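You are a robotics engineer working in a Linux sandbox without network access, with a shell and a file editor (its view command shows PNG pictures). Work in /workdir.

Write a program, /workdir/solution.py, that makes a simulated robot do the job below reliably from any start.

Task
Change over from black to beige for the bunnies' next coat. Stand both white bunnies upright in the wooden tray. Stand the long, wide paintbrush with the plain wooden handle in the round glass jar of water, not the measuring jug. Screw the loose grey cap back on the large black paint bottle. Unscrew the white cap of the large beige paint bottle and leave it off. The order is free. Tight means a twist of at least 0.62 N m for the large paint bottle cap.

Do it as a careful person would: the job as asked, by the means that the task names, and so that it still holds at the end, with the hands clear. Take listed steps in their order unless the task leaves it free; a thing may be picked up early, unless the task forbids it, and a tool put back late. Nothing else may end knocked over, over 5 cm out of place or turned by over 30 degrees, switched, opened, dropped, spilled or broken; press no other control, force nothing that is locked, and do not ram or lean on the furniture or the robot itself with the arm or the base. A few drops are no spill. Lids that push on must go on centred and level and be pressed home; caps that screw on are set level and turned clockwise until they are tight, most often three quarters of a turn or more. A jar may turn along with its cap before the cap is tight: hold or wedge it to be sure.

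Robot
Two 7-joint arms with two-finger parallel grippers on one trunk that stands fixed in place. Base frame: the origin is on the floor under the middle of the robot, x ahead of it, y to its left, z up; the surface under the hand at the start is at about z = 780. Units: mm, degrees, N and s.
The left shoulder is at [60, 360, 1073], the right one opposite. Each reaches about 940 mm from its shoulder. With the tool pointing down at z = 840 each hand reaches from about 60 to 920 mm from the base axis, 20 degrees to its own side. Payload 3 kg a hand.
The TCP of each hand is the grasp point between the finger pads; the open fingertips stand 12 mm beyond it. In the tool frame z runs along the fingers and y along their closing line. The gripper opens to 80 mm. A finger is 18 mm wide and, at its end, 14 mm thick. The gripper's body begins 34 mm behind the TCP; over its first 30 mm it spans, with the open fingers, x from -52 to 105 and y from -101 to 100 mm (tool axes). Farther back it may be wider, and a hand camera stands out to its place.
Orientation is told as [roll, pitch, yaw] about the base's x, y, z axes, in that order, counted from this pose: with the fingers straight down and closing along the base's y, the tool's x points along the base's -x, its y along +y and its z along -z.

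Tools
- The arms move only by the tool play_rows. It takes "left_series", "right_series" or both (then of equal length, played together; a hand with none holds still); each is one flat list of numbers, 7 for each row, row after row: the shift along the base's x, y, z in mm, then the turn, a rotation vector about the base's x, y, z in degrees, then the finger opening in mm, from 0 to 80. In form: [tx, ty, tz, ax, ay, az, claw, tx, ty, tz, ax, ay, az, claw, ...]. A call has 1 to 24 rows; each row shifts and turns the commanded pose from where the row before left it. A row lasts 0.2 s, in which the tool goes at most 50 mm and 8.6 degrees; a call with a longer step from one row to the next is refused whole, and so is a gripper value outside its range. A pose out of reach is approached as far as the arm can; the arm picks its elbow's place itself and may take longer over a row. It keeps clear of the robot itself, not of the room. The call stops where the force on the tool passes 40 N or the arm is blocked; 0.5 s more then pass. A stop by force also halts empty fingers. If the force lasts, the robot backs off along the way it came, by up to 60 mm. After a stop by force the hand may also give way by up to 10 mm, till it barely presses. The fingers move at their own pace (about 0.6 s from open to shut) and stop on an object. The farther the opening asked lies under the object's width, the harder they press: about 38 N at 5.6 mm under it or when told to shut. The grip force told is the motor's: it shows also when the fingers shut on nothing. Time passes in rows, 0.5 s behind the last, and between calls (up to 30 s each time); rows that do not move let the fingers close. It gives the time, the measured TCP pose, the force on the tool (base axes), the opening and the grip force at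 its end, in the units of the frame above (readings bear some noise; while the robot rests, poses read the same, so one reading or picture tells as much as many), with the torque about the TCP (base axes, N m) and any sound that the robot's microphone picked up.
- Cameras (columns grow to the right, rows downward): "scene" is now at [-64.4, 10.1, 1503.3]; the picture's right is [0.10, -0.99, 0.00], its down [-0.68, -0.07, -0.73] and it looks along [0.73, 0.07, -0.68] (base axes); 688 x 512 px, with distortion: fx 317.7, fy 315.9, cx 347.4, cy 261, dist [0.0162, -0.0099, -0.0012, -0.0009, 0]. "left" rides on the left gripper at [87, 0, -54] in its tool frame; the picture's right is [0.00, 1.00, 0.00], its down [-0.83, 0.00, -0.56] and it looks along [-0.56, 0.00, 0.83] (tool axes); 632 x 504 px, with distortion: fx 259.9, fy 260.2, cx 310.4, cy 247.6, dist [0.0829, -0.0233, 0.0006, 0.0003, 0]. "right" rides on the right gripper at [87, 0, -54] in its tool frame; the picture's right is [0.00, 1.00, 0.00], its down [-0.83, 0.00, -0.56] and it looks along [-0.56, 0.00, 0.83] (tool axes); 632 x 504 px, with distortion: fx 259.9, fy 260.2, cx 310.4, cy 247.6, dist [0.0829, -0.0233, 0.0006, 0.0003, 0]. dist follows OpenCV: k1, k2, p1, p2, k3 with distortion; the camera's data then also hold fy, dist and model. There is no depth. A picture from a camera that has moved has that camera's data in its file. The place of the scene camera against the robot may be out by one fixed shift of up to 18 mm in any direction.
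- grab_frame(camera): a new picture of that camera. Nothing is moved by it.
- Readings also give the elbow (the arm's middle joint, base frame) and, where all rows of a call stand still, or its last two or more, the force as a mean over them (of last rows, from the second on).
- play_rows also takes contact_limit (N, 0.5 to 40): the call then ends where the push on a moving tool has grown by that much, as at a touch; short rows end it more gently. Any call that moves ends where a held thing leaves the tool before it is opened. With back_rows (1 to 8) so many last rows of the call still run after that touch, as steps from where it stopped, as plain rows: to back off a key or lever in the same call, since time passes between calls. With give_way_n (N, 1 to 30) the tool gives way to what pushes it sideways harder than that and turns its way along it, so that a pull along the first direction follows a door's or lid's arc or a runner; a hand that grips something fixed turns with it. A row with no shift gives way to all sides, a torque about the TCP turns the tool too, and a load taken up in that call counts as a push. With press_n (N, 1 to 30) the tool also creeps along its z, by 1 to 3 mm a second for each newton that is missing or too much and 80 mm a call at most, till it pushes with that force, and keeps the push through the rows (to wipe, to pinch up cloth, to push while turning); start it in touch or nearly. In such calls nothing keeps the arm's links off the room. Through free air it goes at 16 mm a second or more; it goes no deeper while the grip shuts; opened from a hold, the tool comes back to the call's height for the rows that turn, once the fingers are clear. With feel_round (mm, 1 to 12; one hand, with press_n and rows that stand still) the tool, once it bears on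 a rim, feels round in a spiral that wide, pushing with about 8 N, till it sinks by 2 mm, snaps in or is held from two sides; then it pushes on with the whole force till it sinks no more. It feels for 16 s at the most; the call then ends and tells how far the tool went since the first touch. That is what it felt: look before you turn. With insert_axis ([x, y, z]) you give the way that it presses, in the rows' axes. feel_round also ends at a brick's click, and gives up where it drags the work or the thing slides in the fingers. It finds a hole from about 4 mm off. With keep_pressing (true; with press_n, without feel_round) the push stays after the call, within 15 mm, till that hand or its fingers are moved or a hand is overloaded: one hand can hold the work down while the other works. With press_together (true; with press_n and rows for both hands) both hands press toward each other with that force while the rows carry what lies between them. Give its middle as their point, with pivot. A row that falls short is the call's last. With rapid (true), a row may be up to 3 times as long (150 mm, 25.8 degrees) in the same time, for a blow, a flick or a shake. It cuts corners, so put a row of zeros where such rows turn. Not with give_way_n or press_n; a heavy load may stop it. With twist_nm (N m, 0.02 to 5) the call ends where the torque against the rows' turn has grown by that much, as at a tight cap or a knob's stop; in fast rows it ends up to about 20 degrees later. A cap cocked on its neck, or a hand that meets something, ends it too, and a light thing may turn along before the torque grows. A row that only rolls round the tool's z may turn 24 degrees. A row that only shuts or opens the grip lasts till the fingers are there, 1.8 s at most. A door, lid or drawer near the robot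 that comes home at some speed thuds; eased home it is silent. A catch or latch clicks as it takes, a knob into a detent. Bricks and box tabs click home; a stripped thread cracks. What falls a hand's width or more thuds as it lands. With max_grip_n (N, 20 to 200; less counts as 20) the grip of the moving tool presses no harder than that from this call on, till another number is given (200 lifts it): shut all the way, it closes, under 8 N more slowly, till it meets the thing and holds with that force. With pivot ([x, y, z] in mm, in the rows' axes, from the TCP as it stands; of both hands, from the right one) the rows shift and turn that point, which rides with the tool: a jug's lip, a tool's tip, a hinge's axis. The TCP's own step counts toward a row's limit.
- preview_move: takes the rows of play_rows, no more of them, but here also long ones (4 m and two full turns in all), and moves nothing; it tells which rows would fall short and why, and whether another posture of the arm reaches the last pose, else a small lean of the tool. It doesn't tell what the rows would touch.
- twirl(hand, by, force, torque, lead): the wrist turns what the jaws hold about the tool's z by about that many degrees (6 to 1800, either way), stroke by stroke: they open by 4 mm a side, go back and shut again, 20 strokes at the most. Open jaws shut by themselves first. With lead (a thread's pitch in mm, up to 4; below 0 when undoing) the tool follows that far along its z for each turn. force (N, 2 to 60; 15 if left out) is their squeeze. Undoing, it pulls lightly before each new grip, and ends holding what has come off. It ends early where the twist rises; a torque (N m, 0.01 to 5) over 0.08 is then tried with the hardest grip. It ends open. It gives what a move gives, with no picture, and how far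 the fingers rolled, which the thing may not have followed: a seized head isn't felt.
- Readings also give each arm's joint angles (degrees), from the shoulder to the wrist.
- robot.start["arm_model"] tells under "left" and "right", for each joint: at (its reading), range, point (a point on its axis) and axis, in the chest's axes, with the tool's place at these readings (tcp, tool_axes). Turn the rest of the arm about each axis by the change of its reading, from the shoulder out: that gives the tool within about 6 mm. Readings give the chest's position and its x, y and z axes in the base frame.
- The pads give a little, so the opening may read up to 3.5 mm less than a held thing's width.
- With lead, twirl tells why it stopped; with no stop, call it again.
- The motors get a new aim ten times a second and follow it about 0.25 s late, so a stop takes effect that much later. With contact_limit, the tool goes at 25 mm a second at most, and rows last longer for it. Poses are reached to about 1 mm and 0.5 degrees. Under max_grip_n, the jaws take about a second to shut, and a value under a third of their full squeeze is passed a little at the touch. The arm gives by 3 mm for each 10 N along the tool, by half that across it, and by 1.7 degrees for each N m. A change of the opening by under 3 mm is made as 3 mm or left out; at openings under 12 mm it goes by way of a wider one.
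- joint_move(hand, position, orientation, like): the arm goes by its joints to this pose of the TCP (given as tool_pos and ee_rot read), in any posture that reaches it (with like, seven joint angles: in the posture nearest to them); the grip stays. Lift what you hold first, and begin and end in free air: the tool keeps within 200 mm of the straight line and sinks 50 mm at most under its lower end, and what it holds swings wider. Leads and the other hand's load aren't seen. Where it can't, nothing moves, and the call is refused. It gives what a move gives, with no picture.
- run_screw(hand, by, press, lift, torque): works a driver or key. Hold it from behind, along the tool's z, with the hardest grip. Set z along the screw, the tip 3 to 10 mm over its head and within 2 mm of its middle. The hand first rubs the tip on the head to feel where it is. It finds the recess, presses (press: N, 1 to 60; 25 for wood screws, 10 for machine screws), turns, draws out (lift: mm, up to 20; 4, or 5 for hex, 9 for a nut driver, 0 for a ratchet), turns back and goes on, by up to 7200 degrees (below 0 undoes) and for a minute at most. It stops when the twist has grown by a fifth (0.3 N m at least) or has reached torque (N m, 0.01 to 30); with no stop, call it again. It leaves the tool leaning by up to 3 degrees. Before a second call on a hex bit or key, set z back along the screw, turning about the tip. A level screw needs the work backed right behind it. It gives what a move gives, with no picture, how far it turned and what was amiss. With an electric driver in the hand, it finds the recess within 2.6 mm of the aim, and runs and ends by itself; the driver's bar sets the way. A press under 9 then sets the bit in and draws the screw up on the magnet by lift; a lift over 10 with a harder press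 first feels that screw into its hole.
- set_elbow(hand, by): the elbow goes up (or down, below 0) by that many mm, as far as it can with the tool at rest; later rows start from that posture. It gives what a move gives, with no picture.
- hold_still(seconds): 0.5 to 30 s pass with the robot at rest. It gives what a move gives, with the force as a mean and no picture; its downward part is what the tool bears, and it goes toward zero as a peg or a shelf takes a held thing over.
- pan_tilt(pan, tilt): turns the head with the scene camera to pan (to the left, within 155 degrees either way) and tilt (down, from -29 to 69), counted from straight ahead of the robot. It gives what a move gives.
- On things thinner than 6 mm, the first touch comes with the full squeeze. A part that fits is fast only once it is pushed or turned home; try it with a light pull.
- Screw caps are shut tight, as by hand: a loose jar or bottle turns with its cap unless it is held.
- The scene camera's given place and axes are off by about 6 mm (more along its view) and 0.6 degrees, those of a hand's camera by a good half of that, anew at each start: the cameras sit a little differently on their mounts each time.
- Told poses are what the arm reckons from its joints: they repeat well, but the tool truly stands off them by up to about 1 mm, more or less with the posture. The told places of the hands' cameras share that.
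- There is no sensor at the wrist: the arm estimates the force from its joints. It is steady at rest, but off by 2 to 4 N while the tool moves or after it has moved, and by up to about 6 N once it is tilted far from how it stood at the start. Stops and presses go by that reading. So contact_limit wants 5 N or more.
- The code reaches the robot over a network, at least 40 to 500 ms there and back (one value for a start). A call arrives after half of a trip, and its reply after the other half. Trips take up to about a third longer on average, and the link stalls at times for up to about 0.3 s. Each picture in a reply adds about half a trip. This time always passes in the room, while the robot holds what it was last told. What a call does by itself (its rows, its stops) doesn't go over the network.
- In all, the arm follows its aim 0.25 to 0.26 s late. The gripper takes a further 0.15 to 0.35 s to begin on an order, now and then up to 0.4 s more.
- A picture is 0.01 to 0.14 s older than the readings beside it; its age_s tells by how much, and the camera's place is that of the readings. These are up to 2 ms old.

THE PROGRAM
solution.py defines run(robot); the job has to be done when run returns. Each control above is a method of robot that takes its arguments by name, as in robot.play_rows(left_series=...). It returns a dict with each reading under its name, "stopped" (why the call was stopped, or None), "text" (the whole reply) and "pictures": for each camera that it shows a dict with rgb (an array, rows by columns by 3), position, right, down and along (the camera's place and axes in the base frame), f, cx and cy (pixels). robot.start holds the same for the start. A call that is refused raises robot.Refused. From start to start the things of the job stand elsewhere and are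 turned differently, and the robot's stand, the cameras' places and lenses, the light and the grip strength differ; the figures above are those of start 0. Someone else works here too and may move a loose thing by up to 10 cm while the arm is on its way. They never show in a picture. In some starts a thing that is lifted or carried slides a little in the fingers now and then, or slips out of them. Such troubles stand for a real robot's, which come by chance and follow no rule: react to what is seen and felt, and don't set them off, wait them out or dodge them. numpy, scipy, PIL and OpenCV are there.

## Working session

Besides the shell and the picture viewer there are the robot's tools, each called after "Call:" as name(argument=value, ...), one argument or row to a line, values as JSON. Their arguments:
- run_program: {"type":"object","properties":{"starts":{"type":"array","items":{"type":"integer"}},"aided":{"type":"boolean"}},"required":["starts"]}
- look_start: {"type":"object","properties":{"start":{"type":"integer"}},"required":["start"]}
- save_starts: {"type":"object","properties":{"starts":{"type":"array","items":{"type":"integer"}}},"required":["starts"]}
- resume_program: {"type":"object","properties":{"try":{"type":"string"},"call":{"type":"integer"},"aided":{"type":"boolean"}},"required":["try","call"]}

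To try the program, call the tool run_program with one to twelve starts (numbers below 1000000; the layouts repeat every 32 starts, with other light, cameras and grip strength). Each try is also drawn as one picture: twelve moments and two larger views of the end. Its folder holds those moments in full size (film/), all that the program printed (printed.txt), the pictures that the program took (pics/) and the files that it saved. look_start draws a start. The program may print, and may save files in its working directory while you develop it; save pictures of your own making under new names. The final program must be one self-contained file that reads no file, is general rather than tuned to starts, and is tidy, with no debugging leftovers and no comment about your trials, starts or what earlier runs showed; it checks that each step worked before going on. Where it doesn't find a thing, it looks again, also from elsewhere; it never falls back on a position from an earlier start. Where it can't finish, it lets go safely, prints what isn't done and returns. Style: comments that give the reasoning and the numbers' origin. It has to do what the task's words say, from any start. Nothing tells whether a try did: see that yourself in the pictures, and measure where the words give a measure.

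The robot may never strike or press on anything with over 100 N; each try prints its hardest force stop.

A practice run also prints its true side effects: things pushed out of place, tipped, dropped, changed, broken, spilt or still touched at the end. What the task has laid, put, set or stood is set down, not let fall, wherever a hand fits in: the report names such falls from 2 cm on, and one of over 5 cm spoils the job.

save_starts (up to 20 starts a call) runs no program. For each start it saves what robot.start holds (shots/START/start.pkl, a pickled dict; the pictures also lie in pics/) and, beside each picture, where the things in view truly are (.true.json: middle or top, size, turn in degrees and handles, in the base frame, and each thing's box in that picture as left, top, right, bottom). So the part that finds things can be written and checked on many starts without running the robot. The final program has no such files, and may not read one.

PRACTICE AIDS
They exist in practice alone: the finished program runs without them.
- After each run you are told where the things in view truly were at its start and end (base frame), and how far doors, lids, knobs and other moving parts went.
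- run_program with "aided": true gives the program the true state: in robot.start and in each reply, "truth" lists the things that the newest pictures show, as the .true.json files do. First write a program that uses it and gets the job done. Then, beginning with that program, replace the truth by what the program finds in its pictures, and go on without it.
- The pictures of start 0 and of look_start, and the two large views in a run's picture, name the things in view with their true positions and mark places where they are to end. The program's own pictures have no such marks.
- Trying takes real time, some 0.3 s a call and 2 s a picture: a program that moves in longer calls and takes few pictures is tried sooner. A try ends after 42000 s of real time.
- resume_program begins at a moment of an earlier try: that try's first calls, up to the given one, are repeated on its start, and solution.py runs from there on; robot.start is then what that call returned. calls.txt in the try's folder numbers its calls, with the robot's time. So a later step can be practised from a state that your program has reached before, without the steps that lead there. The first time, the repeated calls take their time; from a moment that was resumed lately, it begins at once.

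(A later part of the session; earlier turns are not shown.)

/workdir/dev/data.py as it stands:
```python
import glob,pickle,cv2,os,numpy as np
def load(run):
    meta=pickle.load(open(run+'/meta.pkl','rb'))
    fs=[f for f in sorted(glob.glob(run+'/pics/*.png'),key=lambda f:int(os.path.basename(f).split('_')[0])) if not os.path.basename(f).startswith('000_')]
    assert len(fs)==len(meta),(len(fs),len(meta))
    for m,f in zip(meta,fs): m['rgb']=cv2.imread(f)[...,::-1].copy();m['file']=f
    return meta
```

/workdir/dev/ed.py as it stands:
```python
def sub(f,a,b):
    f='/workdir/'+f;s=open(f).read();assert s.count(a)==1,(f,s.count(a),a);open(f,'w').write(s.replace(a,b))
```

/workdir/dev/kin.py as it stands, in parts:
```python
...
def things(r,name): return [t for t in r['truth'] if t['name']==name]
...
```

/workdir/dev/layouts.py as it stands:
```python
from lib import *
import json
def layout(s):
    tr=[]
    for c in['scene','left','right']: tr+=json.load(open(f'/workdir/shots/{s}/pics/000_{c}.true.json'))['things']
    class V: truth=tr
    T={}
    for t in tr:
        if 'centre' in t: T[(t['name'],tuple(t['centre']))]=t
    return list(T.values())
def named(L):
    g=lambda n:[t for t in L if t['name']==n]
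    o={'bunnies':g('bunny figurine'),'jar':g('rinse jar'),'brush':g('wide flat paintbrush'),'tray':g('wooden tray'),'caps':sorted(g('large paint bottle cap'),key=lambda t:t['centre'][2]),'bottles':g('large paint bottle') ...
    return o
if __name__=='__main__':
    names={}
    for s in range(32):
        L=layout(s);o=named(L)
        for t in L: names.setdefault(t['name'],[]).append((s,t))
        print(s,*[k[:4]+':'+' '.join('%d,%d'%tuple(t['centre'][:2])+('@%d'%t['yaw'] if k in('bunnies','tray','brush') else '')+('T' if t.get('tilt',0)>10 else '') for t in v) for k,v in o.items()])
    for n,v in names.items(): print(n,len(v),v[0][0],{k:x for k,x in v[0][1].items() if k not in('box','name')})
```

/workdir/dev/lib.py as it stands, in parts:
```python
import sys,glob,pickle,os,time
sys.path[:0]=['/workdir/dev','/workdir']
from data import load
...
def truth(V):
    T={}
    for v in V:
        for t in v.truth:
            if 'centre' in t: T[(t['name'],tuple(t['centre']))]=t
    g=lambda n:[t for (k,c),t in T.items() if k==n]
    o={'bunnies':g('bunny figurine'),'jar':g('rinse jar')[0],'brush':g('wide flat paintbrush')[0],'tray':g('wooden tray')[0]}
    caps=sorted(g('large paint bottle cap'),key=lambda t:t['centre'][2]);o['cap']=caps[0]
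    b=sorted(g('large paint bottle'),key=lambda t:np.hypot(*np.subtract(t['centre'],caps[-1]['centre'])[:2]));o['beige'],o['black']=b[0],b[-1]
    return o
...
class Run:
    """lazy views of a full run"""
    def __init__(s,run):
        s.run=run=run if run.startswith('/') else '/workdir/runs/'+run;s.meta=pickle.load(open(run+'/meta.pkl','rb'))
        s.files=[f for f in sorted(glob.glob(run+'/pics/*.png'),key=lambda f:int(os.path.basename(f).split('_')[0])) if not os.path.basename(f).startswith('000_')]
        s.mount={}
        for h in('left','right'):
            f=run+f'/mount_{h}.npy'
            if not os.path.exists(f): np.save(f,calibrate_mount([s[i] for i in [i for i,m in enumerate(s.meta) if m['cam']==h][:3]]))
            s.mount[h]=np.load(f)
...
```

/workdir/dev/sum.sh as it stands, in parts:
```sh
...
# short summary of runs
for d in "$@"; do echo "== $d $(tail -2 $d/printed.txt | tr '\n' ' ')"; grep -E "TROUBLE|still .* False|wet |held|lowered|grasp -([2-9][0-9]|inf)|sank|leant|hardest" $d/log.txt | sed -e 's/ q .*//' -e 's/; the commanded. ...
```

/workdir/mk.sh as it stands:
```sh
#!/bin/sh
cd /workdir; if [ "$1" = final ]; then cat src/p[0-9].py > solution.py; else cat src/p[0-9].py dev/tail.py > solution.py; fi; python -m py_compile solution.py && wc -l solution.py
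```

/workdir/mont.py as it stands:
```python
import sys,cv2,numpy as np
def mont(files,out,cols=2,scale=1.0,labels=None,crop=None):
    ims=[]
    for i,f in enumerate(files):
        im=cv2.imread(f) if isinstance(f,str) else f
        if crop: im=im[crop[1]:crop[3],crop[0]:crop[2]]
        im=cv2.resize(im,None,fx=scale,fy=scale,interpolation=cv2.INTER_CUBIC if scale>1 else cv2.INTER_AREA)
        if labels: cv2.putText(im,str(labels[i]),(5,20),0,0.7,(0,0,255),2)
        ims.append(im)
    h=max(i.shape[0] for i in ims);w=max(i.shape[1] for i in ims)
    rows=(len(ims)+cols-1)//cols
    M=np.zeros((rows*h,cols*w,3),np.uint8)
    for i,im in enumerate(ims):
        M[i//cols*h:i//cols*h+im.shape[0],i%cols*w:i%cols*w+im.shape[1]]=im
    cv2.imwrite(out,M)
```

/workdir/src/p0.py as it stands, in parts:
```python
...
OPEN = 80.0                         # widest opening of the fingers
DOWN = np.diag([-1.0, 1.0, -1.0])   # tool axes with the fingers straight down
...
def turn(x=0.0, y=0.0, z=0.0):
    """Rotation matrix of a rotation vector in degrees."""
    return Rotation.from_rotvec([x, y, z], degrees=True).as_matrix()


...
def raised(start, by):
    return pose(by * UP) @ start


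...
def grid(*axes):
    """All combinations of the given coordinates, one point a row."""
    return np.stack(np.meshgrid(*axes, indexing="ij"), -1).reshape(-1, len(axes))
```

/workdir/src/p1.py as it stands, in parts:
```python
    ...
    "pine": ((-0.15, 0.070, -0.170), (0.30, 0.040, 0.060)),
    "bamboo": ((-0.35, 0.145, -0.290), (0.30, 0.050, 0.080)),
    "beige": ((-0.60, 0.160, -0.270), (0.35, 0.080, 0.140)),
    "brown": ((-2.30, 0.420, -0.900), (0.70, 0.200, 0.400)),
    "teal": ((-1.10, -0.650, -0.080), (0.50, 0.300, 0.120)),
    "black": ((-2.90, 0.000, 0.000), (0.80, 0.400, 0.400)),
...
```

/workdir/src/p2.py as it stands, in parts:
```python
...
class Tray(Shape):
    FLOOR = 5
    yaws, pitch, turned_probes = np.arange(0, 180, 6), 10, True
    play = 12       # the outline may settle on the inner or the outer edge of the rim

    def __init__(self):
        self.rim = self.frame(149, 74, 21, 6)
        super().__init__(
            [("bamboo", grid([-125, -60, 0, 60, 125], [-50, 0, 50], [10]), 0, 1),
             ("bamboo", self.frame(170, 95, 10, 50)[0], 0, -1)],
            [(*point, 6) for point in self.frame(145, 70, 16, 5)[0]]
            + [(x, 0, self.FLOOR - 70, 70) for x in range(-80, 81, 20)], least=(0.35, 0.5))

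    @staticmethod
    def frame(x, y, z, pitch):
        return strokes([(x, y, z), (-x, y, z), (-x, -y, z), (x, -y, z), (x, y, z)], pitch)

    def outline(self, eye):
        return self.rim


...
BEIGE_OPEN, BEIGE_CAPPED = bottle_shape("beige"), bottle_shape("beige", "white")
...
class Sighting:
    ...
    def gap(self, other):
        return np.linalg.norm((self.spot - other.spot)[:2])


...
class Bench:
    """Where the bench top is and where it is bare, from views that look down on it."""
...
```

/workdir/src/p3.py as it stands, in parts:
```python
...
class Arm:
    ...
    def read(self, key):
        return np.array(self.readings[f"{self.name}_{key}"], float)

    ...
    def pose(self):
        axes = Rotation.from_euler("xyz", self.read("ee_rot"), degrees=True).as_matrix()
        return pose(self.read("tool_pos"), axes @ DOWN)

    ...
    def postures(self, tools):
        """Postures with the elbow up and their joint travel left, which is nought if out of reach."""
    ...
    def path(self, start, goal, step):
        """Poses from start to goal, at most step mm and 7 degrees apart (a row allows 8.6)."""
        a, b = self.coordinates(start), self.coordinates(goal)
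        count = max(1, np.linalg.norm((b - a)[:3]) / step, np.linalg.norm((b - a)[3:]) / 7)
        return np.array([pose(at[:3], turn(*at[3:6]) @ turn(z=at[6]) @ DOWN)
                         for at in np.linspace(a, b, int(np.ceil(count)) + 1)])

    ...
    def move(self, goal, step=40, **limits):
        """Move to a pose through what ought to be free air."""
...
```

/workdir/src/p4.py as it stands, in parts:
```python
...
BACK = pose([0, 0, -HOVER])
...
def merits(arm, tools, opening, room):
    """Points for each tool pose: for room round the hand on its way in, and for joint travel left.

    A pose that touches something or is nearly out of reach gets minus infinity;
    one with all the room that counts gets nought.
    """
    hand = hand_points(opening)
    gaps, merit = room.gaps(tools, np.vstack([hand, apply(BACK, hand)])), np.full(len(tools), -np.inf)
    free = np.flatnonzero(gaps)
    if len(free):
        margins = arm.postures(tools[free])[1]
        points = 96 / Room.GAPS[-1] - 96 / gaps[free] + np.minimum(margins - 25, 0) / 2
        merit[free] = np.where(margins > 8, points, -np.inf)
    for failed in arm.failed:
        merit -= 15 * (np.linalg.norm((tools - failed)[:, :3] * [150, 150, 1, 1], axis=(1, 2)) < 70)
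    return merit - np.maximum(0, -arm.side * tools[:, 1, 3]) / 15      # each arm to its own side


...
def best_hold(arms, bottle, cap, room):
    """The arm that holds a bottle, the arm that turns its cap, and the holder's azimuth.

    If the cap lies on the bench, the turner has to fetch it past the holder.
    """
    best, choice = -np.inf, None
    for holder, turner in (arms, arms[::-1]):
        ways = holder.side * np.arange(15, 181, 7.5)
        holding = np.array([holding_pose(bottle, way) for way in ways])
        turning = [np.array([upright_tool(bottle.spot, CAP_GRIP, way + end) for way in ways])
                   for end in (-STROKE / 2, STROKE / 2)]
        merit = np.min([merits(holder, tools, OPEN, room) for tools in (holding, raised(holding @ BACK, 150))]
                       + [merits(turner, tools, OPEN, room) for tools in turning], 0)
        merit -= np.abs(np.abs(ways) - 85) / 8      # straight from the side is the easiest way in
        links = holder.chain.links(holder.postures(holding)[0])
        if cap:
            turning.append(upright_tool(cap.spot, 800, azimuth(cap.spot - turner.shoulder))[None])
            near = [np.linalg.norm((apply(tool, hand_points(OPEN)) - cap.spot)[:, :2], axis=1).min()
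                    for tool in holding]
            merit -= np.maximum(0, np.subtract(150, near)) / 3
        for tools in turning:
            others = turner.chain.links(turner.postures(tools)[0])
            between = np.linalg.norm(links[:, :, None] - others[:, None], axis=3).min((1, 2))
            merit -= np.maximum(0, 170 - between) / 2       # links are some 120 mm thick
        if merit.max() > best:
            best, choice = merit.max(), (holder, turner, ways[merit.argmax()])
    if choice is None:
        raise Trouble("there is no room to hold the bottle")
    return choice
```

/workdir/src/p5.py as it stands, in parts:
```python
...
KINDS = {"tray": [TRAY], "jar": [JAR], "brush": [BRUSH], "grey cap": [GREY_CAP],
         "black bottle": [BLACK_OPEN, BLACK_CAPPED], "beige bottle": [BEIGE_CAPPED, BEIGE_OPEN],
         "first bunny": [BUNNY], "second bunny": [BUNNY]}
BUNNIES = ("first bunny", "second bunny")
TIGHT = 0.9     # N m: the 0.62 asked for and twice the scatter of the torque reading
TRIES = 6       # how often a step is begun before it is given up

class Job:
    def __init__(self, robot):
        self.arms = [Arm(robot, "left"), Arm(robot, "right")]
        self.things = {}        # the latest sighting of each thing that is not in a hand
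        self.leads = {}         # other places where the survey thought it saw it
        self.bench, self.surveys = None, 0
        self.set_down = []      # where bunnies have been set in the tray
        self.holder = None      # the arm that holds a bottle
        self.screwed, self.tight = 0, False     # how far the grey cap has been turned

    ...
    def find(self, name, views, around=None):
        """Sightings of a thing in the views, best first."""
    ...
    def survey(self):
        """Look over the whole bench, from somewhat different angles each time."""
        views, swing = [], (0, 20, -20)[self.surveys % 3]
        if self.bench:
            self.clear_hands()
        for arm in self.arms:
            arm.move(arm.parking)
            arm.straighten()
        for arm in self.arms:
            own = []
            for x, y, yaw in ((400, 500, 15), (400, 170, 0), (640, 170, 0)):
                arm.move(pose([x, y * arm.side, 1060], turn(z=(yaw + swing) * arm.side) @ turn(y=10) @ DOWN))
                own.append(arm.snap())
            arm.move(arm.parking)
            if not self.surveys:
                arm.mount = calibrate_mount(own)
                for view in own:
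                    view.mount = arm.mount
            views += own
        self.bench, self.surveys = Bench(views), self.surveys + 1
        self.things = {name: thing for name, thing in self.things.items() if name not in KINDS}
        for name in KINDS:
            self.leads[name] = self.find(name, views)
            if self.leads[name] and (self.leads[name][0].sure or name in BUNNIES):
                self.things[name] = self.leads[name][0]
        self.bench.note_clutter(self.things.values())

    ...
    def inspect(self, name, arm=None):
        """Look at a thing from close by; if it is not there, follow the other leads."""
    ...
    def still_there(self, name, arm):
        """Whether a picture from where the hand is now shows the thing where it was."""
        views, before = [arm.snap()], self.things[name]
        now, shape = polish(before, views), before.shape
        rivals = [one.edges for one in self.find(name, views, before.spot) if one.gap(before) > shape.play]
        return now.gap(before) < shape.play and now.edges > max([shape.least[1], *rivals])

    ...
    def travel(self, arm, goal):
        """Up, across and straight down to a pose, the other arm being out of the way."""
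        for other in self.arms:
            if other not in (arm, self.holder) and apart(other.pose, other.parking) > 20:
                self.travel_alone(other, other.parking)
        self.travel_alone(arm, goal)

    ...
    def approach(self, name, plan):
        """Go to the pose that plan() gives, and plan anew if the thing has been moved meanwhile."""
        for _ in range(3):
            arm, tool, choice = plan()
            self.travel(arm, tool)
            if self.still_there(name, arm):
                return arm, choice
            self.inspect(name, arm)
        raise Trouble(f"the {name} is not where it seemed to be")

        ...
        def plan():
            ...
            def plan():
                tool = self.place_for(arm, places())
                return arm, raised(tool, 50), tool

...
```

```bash
cd /workdir && cat > /tmp/e.py <<'E'
import sys;sys.path.insert(0,'/workdir/dev')
from ed import sub
sub('src/p1.py','"bamboo": ((-0.35, 0.145, -0.290), (0.30, 0.050, 0.080))','"bamboo": ((-0.50, 0.165, -0.330), (0.40, 0.060, 0.130))')
sub('src/p1.py','"beige": ((-0.60, 0.160, -0.270), (0.35, 0.080, 0.140))','"beige": ((-0.80, 0.200, -0.360), (0.45, 0.080, 0.170))')
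sub('src/p1.py','"teal": ((-1.10, -0.650, -0.080), (0.50, 0.300, 0.120))','"teal": ((-1.20, -0.800, -0.080), (0.50, 0.350, 0.120))')
sub('src/p2.py','self.frame(149, 74, 21, 6)','self.frame(145, 70, 20, 6)')
sub('src/p2.py','''[("bamboo", grid([-125, -60, 0, 60, 125], [-50, 0, 50], [10]), 0, 1),
             ("bamboo", self.frame(170, 95, 10, 50)[0], 0, -1)],''','''[("bamboo", self.frame(130, 55, 10, 40)[0], 0, 1),
             ("bamboo", self.frame(158, 83, 15, 40)[0], 0, -1)],''')
sub('src/p2.py','    play = 12       # the outline may settle on the inner or the outer edge of the rim','    play = 10       # its rim is rounded and so has no sharp outline')
E
python /tmp/e.py; cat > dev/t.py <<'E'
from lib import *
import re
for n in(5,8,26,32):
    R=Run('019_start%d'%n)
    J=Job.__new__(Job);J.things={};J.bench=Bench(R[0:6])
    t=[t for m in R.meta[:6] for t in m['truth'] if t['name']=='wooden tray' and 'centre' in t][0]
    for a,k in re.findall(r'find tray v(\d+)\+(\d)',open(R.run+'/log.txt').read())[:9]:
        f=J.find('tray',R[int(a):int(a)+int(k)],None if k=='6' else np.array(t['centre'])+[13,-17,0])
        print(n,a,k,[(np.round((x.spot-t['centre'])[:2],1).tolist(),round(x.colour,2),round(float(x.edges),2)) for x in f[:2]])
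    T=[t for m in R.meta[:6] for t in m['truth'] if t['name']=='large paint bottle cap' and 'centre' in t];t=max(T,key=lambda t:t['centre'][2])
    for a,k in re.findall(r'find beige bottle v(\d+)\+(\d)',open(R.run+'/log.txt').read())[:10]:
        f=J.find('beige bottle',R[int(a):int(a)+int(k)],None if k=='6' else np.array(t['centre'])+[13,-17,0])
        print(' beige',n,a,k,[('CO'[x.shape is BEIGE_OPEN],np.round((x.spot-t['centre'])[:2],1).tolist(),round(x.colour,2),round(float(x.edges),2)) for x in f[:2]])
E
cd dev && python t.py | sed 's/np.float64//g'
```

```text
5 0 6 [([1.0, -1.2], (0.88), 1.4), ([-10.8, 47.2], (0.59), 0.78)]
5 6 3 [([0.8, -0.8], (0.82), 1.13), ([-55.8, -91.2], (0.55), 0.46)]
5 16 6 [([0.8, -1.2], (0.84), 1.38), ([-16.8, 72.0], (0.56), 0.68)]
5 22 3 [([0.8, -1.0], (0.81), 1.14), ([-55.0, -92.0], (0.55), 0.45)]
5 32 1 [([1.0, -4.5], (0.64), 1.0), ([-9.0, 37.0], (0.58), 0.74)]
5 33 3 [([0.8, -1.0], (0.81), 1.13), ([-55.2, -91.8], (0.56), 0.45)]
5 36 1 [([0.5, 0.0], (0.59), 0.96), ([-10.8, 46.5], (0.55), 0.65)]
5 42 1 [([0.2, 0.2], (0.76), 0.85), ([24.5, -103.8], (0.62), 0.4)]
5 67 3 [([0.8, -0.8], (0.78), 1.16), ([23.5, -95.5], (0.48), 0.6)]
 beige 5 0 6 [('C', [0.2, 0.0], (1.02), 1.27), ('O', [0.2, 0.0], (0.63), 1.06)]
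 beige 5 16 6 [('O', [-0.2, 0.0], (0.67), 1.25), ('C', [0.0, 0.0], (0.67), 1.15)]
 beige 5 53 3 [('C', [0.0, -0.5], (0.7), 0.95), ('O', [0.2, -0.2], (0.34), 0.75)]
 beige 5 56 1 [('C', [-1.0, -1.0], (0.59), 1.2), ('O', [-1.2, -1.2], (0.4), 1.23)]
 beige 5 79 3 [('O', [1.2, -0.5], (0.61), 1.43), ('C', [1.5, -0.2], (0.3), 0.7)]
8 0 6 [([-0.8, 0.8], (0.87), 1.13), ([-18.8, -47.5], (0.57), 0.61)]
8 6 3 [([0.8, 0.8], (0.9), 1.17), ([21.8, 54.0], (0.59), 0.64)]
8 16 1 [([-5.0, 1.8], (0.77), 0.67), ([17.8, 47.8], (0.62), 0.41)]
8 18 1 [([3.5, 4.5], (0.84), 0.78), ([-34.0, -91.0], (0.7), 0.48)]
8 44 6 [([-1.2, 0.2], (0.88), 1.28), ([-96.5, -41.8], (0.61), 0.65)]
8 62 6 [([0.5, 1.0], (0.85), 1.25), ([-25.2, -64.2], (0.5), 0.65)]
8 83 6 [([-0.5, 0.8], (0.86), 1.17), ([-96.5, -41.5], (0.55), 0.54)]
8 104 6 [([-1.2, 0.5], (0.88), 1.29), ([-96.5, -42.0], (0.58), 0.65)]
 beige 8 0 6 [('C', [1.2, 0.0], (0.45), 0.83), ('C', [103.5, 346.2], (0.59), 0.16)]
 beige 8 29 3 [('C', [0.5, -0.2], (0.9), 1.09), ('O', [0.5, 0.0], (0.53), 0.9)]
 beige 8 32 1 [('C', [-0.5, 0.8], (0.53), 0.87), ('O', [-9.8, 9.2], (0.17), 0.82)]
 beige 8 33 3 [('C', [0.5, 0.0], (0.9), 1.07), ('O', [0.5, 0.0], (0.52), 0.89)]
 beige 8 36 1 [('C', [-0.2, 0.2], (0.54), 0.84), ('O', [-10.8, -25.5], (0.01), 1.02)]
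 beige 8 37 3 [('C', [0.5, -0.2], (0.91), 1.07), ('O', [0.5, 0.0], (0.52), 0.89)]
 beige 8 40 1 [('C', [-0.5, 0.5], (0.5), 0.87), ('O', [-11.5, -24.5], (0.01), 0.94)]
 beige 8 41 3 [('C', [0.5, 0.0], (0.91), 1.06), ('O', [0.5, 0.0], (0.53), 0.88)]
 beige 8 44 6 [('C', [103.0, 332.2], (0.61), 0.21), ('C', [64.2, 280.0], (0.48), 0.34)]
 beige 8 50 3 [('C', [2.2, 5.0], (0.89), 1.02), ('O', [2.2, 4.0], (0.66), 0.95)]
26 0 6 [([-1.8, 1.2], (0.88), 1.37), ([9.5, 47.0], (0.61), 0.68)]
26 6 3 [([0.5, 0.8], (0.91), 1.19), ([-9.5, -39.5], (0.66), 0.66)]
26 16 1 [([1.8, -0.5], (0.66), 1.06)]
26 18 1 [([-0.5, -4.0], (0.75), 0.93), ([24.0, 97.0], (0.73), 0.46)]
26 44 6 [([-2.0, 0.8], (0.88), 1.35), ([15.2, 70.2], (0.57), 0.63)]
26 65 6 [([-1.5, 1.8], (0.86), 1.23), ([-91.8, -53.2], (0.57), 0.61)]
26 86 6 [([-2.0, 1.2], (0.86), 1.34), ([21.2, 94.8], (0.55), 0.6)]
 beige 26 0 6 [('C', [-0.8, 0.5], (0.48), 0.91), ('C', [577.5, 586.8], (0.55), 0.26)]
 beige 26 29 3 [('C', [-0.8, 0.2], (0.59), 1.1), ('O', [-0.8, 0.2], (0.24), 0.74)]
 beige 26 32 1 [('O', [-38.2, -33.2], (-0.03), 1.02), ('C', [-38.0, -33.5], (-0.03), 0.95)]
 beige 26 33 3 [('C', [-0.8, 0.2], (0.57), 1.11), ('O', [-0.8, 0.5], (0.21), 0.76)]
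 beige 26 36 1 [('C', [-38.5, -32.8], (-0.03), 0.96), ('O', [-16.8, 19.8], (-0.03), 0.84)]
 beige 26 37 3 [('C', [-0.8, 0.2], (0.57), 1.1), ('O', [-0.5, 0.5], (0.22), 0.74)]
 beige 26 40 1 [('C', [-0.2, 1.0], (0.26), 0.84), ('O', [-39.0, -32.0], (-0.03), 1.04)]
 beige 26 41 3 [('C', [-0.8, 0.2], (0.59), 1.07), ('O', [-0.5, 0.2], (0.23), 0.72)]
 beige 26 44 6 [('C', [467.0, -246.2], (0.33), 0.47), ('C', [158.0, 455.0], (0.49), 0.19)]
 beige 26 50 3 [('C', [-0.5, 0.2], (0.57), 1.09), ('O', [-0.5, 0.2], (0.23), 0.73)]
32 0 6 [([-1.5, -0.8], (0.86), 1.43), ([-1.5, -40.0], (0.58), 0.78)]
32 6 3 [([-0.2, -0.2], (0.83), 1.22), ([0.0, -77.5], (0.52), 0.62)]
32 16 1 [([-3.2, 0.8], (0.52), 0.67), ([-0.5, -53.0], (0.37), 0.35)]
32 18 1 [([0.5, 0.0], (0.55), 0.78), ([0.5, 67.0], (0.41), 0.43)]
32 47 3 [([0.0, -0.5], (0.8), 1.24), ([0.0, -115.2], (0.5), 0.65)]
32 50 3 [([-0.2, -0.5], (0.76), 1.22), ([-0.2, 76.5], (0.51), 0.63)]
 beige 32 0 6 [('C', [-1.2, 0.0], (0.98), 1.27), ('O', [-1.2, 0.0], (0.62), 1.03)]
 beige 32 29 3 [('C', [-0.2, -0.5], (0.98), 1.02), ('O', [-0.5, -0.2], (0.6), 0.83)]
 beige 32 32 1 [('C', [-0.5, 1.8], (0.79), 1.03), ('O', [-0.8, 2.5], (0.57), 1.08)]
 beige 32 62 3 [('O', [-0.8, -0.5], (0.9), 1.51), ('C', [-0.8, -0.2], (0.57), 0.8)]
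```

```bash
cd /workdir && cat > /tmp/e.py <<'E'
import sys;sys.path.insert(0,'/workdir/dev')
from ed import sub
sub('src/p5.py','''        rivals = [one.edges for one in self.find(name, views, before.spot) if one.gap(before) > shape.play]
        return now.gap(before) < shape.play and now.edges > max([shape.least[1], *rivals])''',
'''        rivals = [one for one in self.find(name, views, before.spot) if one.gap(before) > shape.play
                  and one.colour > shape.least[0] / 2 and one.edges > now.edges and one.score > now.score]
        return now.gap(before) < shape.play and now.edges > shape.least[1] and not rivals''')
sub('src/p5.py','''        for _ in range(3):
            arm, tool, choice = plan()
            self.travel(arm, tool)
            if self.still_there(name, arm):
                return arm, choice
            self.inspect(name, arm)
''','''        misled = False      # whether the single picture has proved wrong against three
        for _ in range(4):
            arm, tool, choice = plan()
            self.travel(arm, tool)
            if misled or self.still_there(name, arm):
                return arm, choice
            before = self.things[name]
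            misled = self.inspect(name, arm).gap(before) < before.shape.play
''')
sub('src/p5.py','''            for x, y, yaw in ((400, 500, 15), (400, 170, 0), (640, 170, 0)):
                arm.move(pose([x, y * arm.side, 1060], turn(z=(yaw + swing) * arm.side) @ turn(y=10) @ DOWN))
''','''            for x, y, z, yaw in OUTLOOKS:
                arm.move(pose([x, y * arm.side, z], turn(z=(yaw + swing) * arm.side) @ turn(y=10) @ DOWN))
''')
sub('src/p5.py','''TRIES = 6 ''','''# Places and yaws from which the left hand surveys the bench; the right one mirrors them.
# The last looks across, to show the labels of bottles that the others see from straight above.
OUTLOOKS = [(400, 500, 1060, 15), (400, 170, 1060, 0), (640, 170, 1060, 0), (380, 70, 1130, -70)]
TRIES = 6 ''')
sub('src/p5.py','''        self.things = {name: thing for name, thing in self.things.items() if name not in KINDS}
        for name in KINDS:
            self.leads[name] = self.find(name, views)
            if self.leads[name] and (self.leads[name][0].sure or name in BUNNIES):
                self.things[name] = self.leads[name][0]
''','''        earlier = {name: [self.things.pop(name)] for name in KINDS if name in self.things}
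        for name in KINDS:
            found = self.find(name, views)
            self.leads[name] = earlier.get(name, []) + found
            if found and (found[0].sure or name in BUNNIES):
                self.things[name] = found[0]
''')
sub('src/p5.py','# other places where the survey thought it saw it','# other places to look for it')
sub('src/p4.py','''        margins = arm.postures(tools[free])[1]
''','''        aloft = tools[free] @ BACK
        aloft[:, 2, 3] = 1010       # where the hand passes above the bottles
        margins = np.minimum(arm.postures(tools[free])[1], arm.postures(aloft)[1] + 5)
''')
sub('src/p4.py','''        merit = np.min([merits(holder, tools, OPEN, room) for tools in (holding, raised(holding @ BACK, 150))]
                       + [merits(turner, tools, OPEN, room) for tools in turning], 0)''','''        merit = np.min([merits(holder, holding, OPEN, room)]
                       + [merits(turner, tools, OPEN, room) for tools in turning], 0)''')
E
python /tmp/e.py; python - <<'E'
s=open('/workdir/src/p5.py').read()
a=s.index('TIGHT =');b=s.index('# Places and yaws');c=s.index('TRIES = 6');d=s.index('\n',c)+1
s=s[:b]+s[c:d]+s[b:c]+s[d:];open('/workdir/src/p5.py','w').write(s)
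E
sed -n 1,18p src/p5.py; nproc; cd dev; (python plan.py 0 1 2 3 4 5 6 7 8 9 10 11 12 13 14 15 > /tmp/p1.txt & python plan.py 16 17 18 19 20 21 22 23 24 25 26 27 28 29 30 31 > /tmp/p2.txt; wait); cat /tmp/p1.txt /tmp/p2.txt | grep -v '^\['
```

```text
# -------------------------------------------------------------------- the job

KINDS = {"tray": [TRAY], "jar": [JAR], "brush": [BRUSH], "grey cap": [GREY_CAP],
         "black bottle": [BLACK_OPEN, BLACK_CAPPED], "beige bottle": [BEIGE_CAPPED, BEIGE_OPEN],
         "first bunny": [BUNNY], "second bunny": [BUNNY]}
BUNNIES = ("first bunny", "second bunny")
TIGHT = 0.9     # N m: the 0.62 asked for and twice the scatter of the torque reading
TRIES = 6       # how often a step is begun before it is given up
# Places and yaws from which the left hand surveys the bench; the right one mirrors them.
# The last looks across, to show the labels of bottles that the others see from straight above.
OUTLOOKS = [(400, 500, 1060, 15), (400, 170, 1060, 0), (640, 170, 1060, 0), (380, 70, 1130, -70)]


class Job:
    def __init__(self, robot):
        self.arms = [Arm(robot, "left"), Arm(robot, "right")]
2
0 T b0 -12 l | b1 -11 l | black 75 l g24 m37 | beige -82 r g24 m27 | br -30 reach 245 | relay -18 4s
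1 T b0 -4 l | b1 -8 l | black 75 l g24 m37 | beige -75 r g24 m27 | br -7 reach 165 2s
2 T b0 0 l | b1 -5 l | black 75 l g24 m43 | beige 82 l g24 m33 | br -7 reach 165 2s
3 - b0 -10 l | b1 -7 l | black 75 l g24 m37 | beige 82 l g24 m36 | br -7 reach 165 5s
4 T b0 -2 l | b1 -1 l | black 75 l g24 m35 | beige 82 l g24 m39 | br -13 reach 245 1s
5 T b0 -9 l | b1 -8 l | black 75 l g24 m39 | beige 67 l g24 m24 | br -7 reach 165 11s
6 T b0 -5 l | b1 -3 l | black 75 l g24 m40 | beige -82 r g24 m43 | br -21 reach 135 1s
7 T b0 -4 l | b1 -4 l | black 67 l g12 m44 | beige 82 l g12 m42 | br -7 reach 165 2s
8 - b0 -16 l | b1 -4 l | black 75 l g24 m38 | beige -52 r g9 m26 | br -7 reach 165 2s
9 T b0 -4 l | b1 -9 l | black 75 l g24 m40 | beige 82 l g24 m41 | br -7 reach 165 2s
10 T b0 -7 l | b1 -12 l | black 75 l g24 m37 | beige -82 r g24 m38 | br -7 reach 165 4s
11 - b0 0 l | b1 -6 l | black 75 l g24 m38 | beige 82 l g24 m42 | br -10 reach 225 1s
12 - b0 -7 l | b1 -8 l | black 75 l g24 m35 | beige 75 l g24 m26 | br -7 reach 165 4s
13 T b0 -4 l | b1 -10 l | black 67 l g24 m41 | beige 82 l g24 m43 | br -7 reach 165 2s
14 T b0 -14 l | b1 -5 l | black 75 l g24 m39 | beige -82 r g24 m39 | br -7 reach 165 3s
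15 - b0 -4 l | b1 -0 l | black 75 l g24 m39 | beige -82 r g9 m47 | br -7 reach 165 1s
16 - b0 -2 l | b1 -8 l | black 75 l g24 m42 | beige -82 r g24 m28 | br -7 reach 165 1s
17 - b0 -16 l | b1 -1 l | black 75 l g24 m36 | beige 82 l g24 m37 | br -7 reach 165 3s
18 - b0 -7 l | b1 -8 l | black 75 l g24 m35 | beige -75 r g24 m25 | br -7 reach 165 6s
19 T b0 -3 l | b1 -5 l | black 75 l g24 m39 | beige 82 l g24 m43 | br -7 reach 165 2s
20 - b0 -0 l | b1 -0 l | black 75 l g24 m39 | beige 82 l g24 m39 | br -7 reach 165 1s
21 T b0 -3 l | b1 -13 l | black 67 l g24 m43 | beige -112 r g24 m28 | br -7 reach 165 1s
22 T b0 -3 l | b1 -4 l | black 75 l g24 m42 | beige -82 r g24 m35 | br -27 reach 135 | relay -18 2s
23 - b0 -8 l | b1 -7 l | black 75 l g24 m37 | beige 82 l g24 m35 | br -7 reach 165 3s
24 T b0 0 l | b1 -4 l | black 75 l g24 m30 | beige -82 r g12 m33 | br -7 reach 165 1s
25 - b0 -3 l | b1 -1 l | black 75 l g24 m36 | beige 82 l g24 m42 | br -27 reach 135 | relay -18 2s
26 - b0 -4 l | b1 -9 l | black 75 l g24 m41 | beige -67 r g24 m8 | br -7 reach 165 3s
27 T b0 -1 l | b1 -2 l | black 75 l g24 m30 | beige -82 r g24 m44 | br -7 reach 165 1s
28 - b0 -7 l | b1 -8 l | black 75 l g24 m39 | beige -82 r g24 m35 | br -7 reach 165 4s
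29 - b0 -7 l | b1 -7 l | black 75 l g24 m37 | beige 82 l g24 m29 | br -7 reach 165 3s
30 T b0 -9 l | b1 -5 l | black 52 l g24 m32 | beige 82 l g24 m46 | br -10 reach 225 2s
31 T b0 -1 l | b1 -7 l | black 75 l g24 m41 | beige -82 r g24 m41 | br -8 reach 155 2s
```

```bash
cd /workdir && sed -i "s/if m\['cam'\]==h\]\[:3\]/if m['cam']==h][:4]/" dev/lib.py && ./mk.sh
```

```text
1551 solution.py
```

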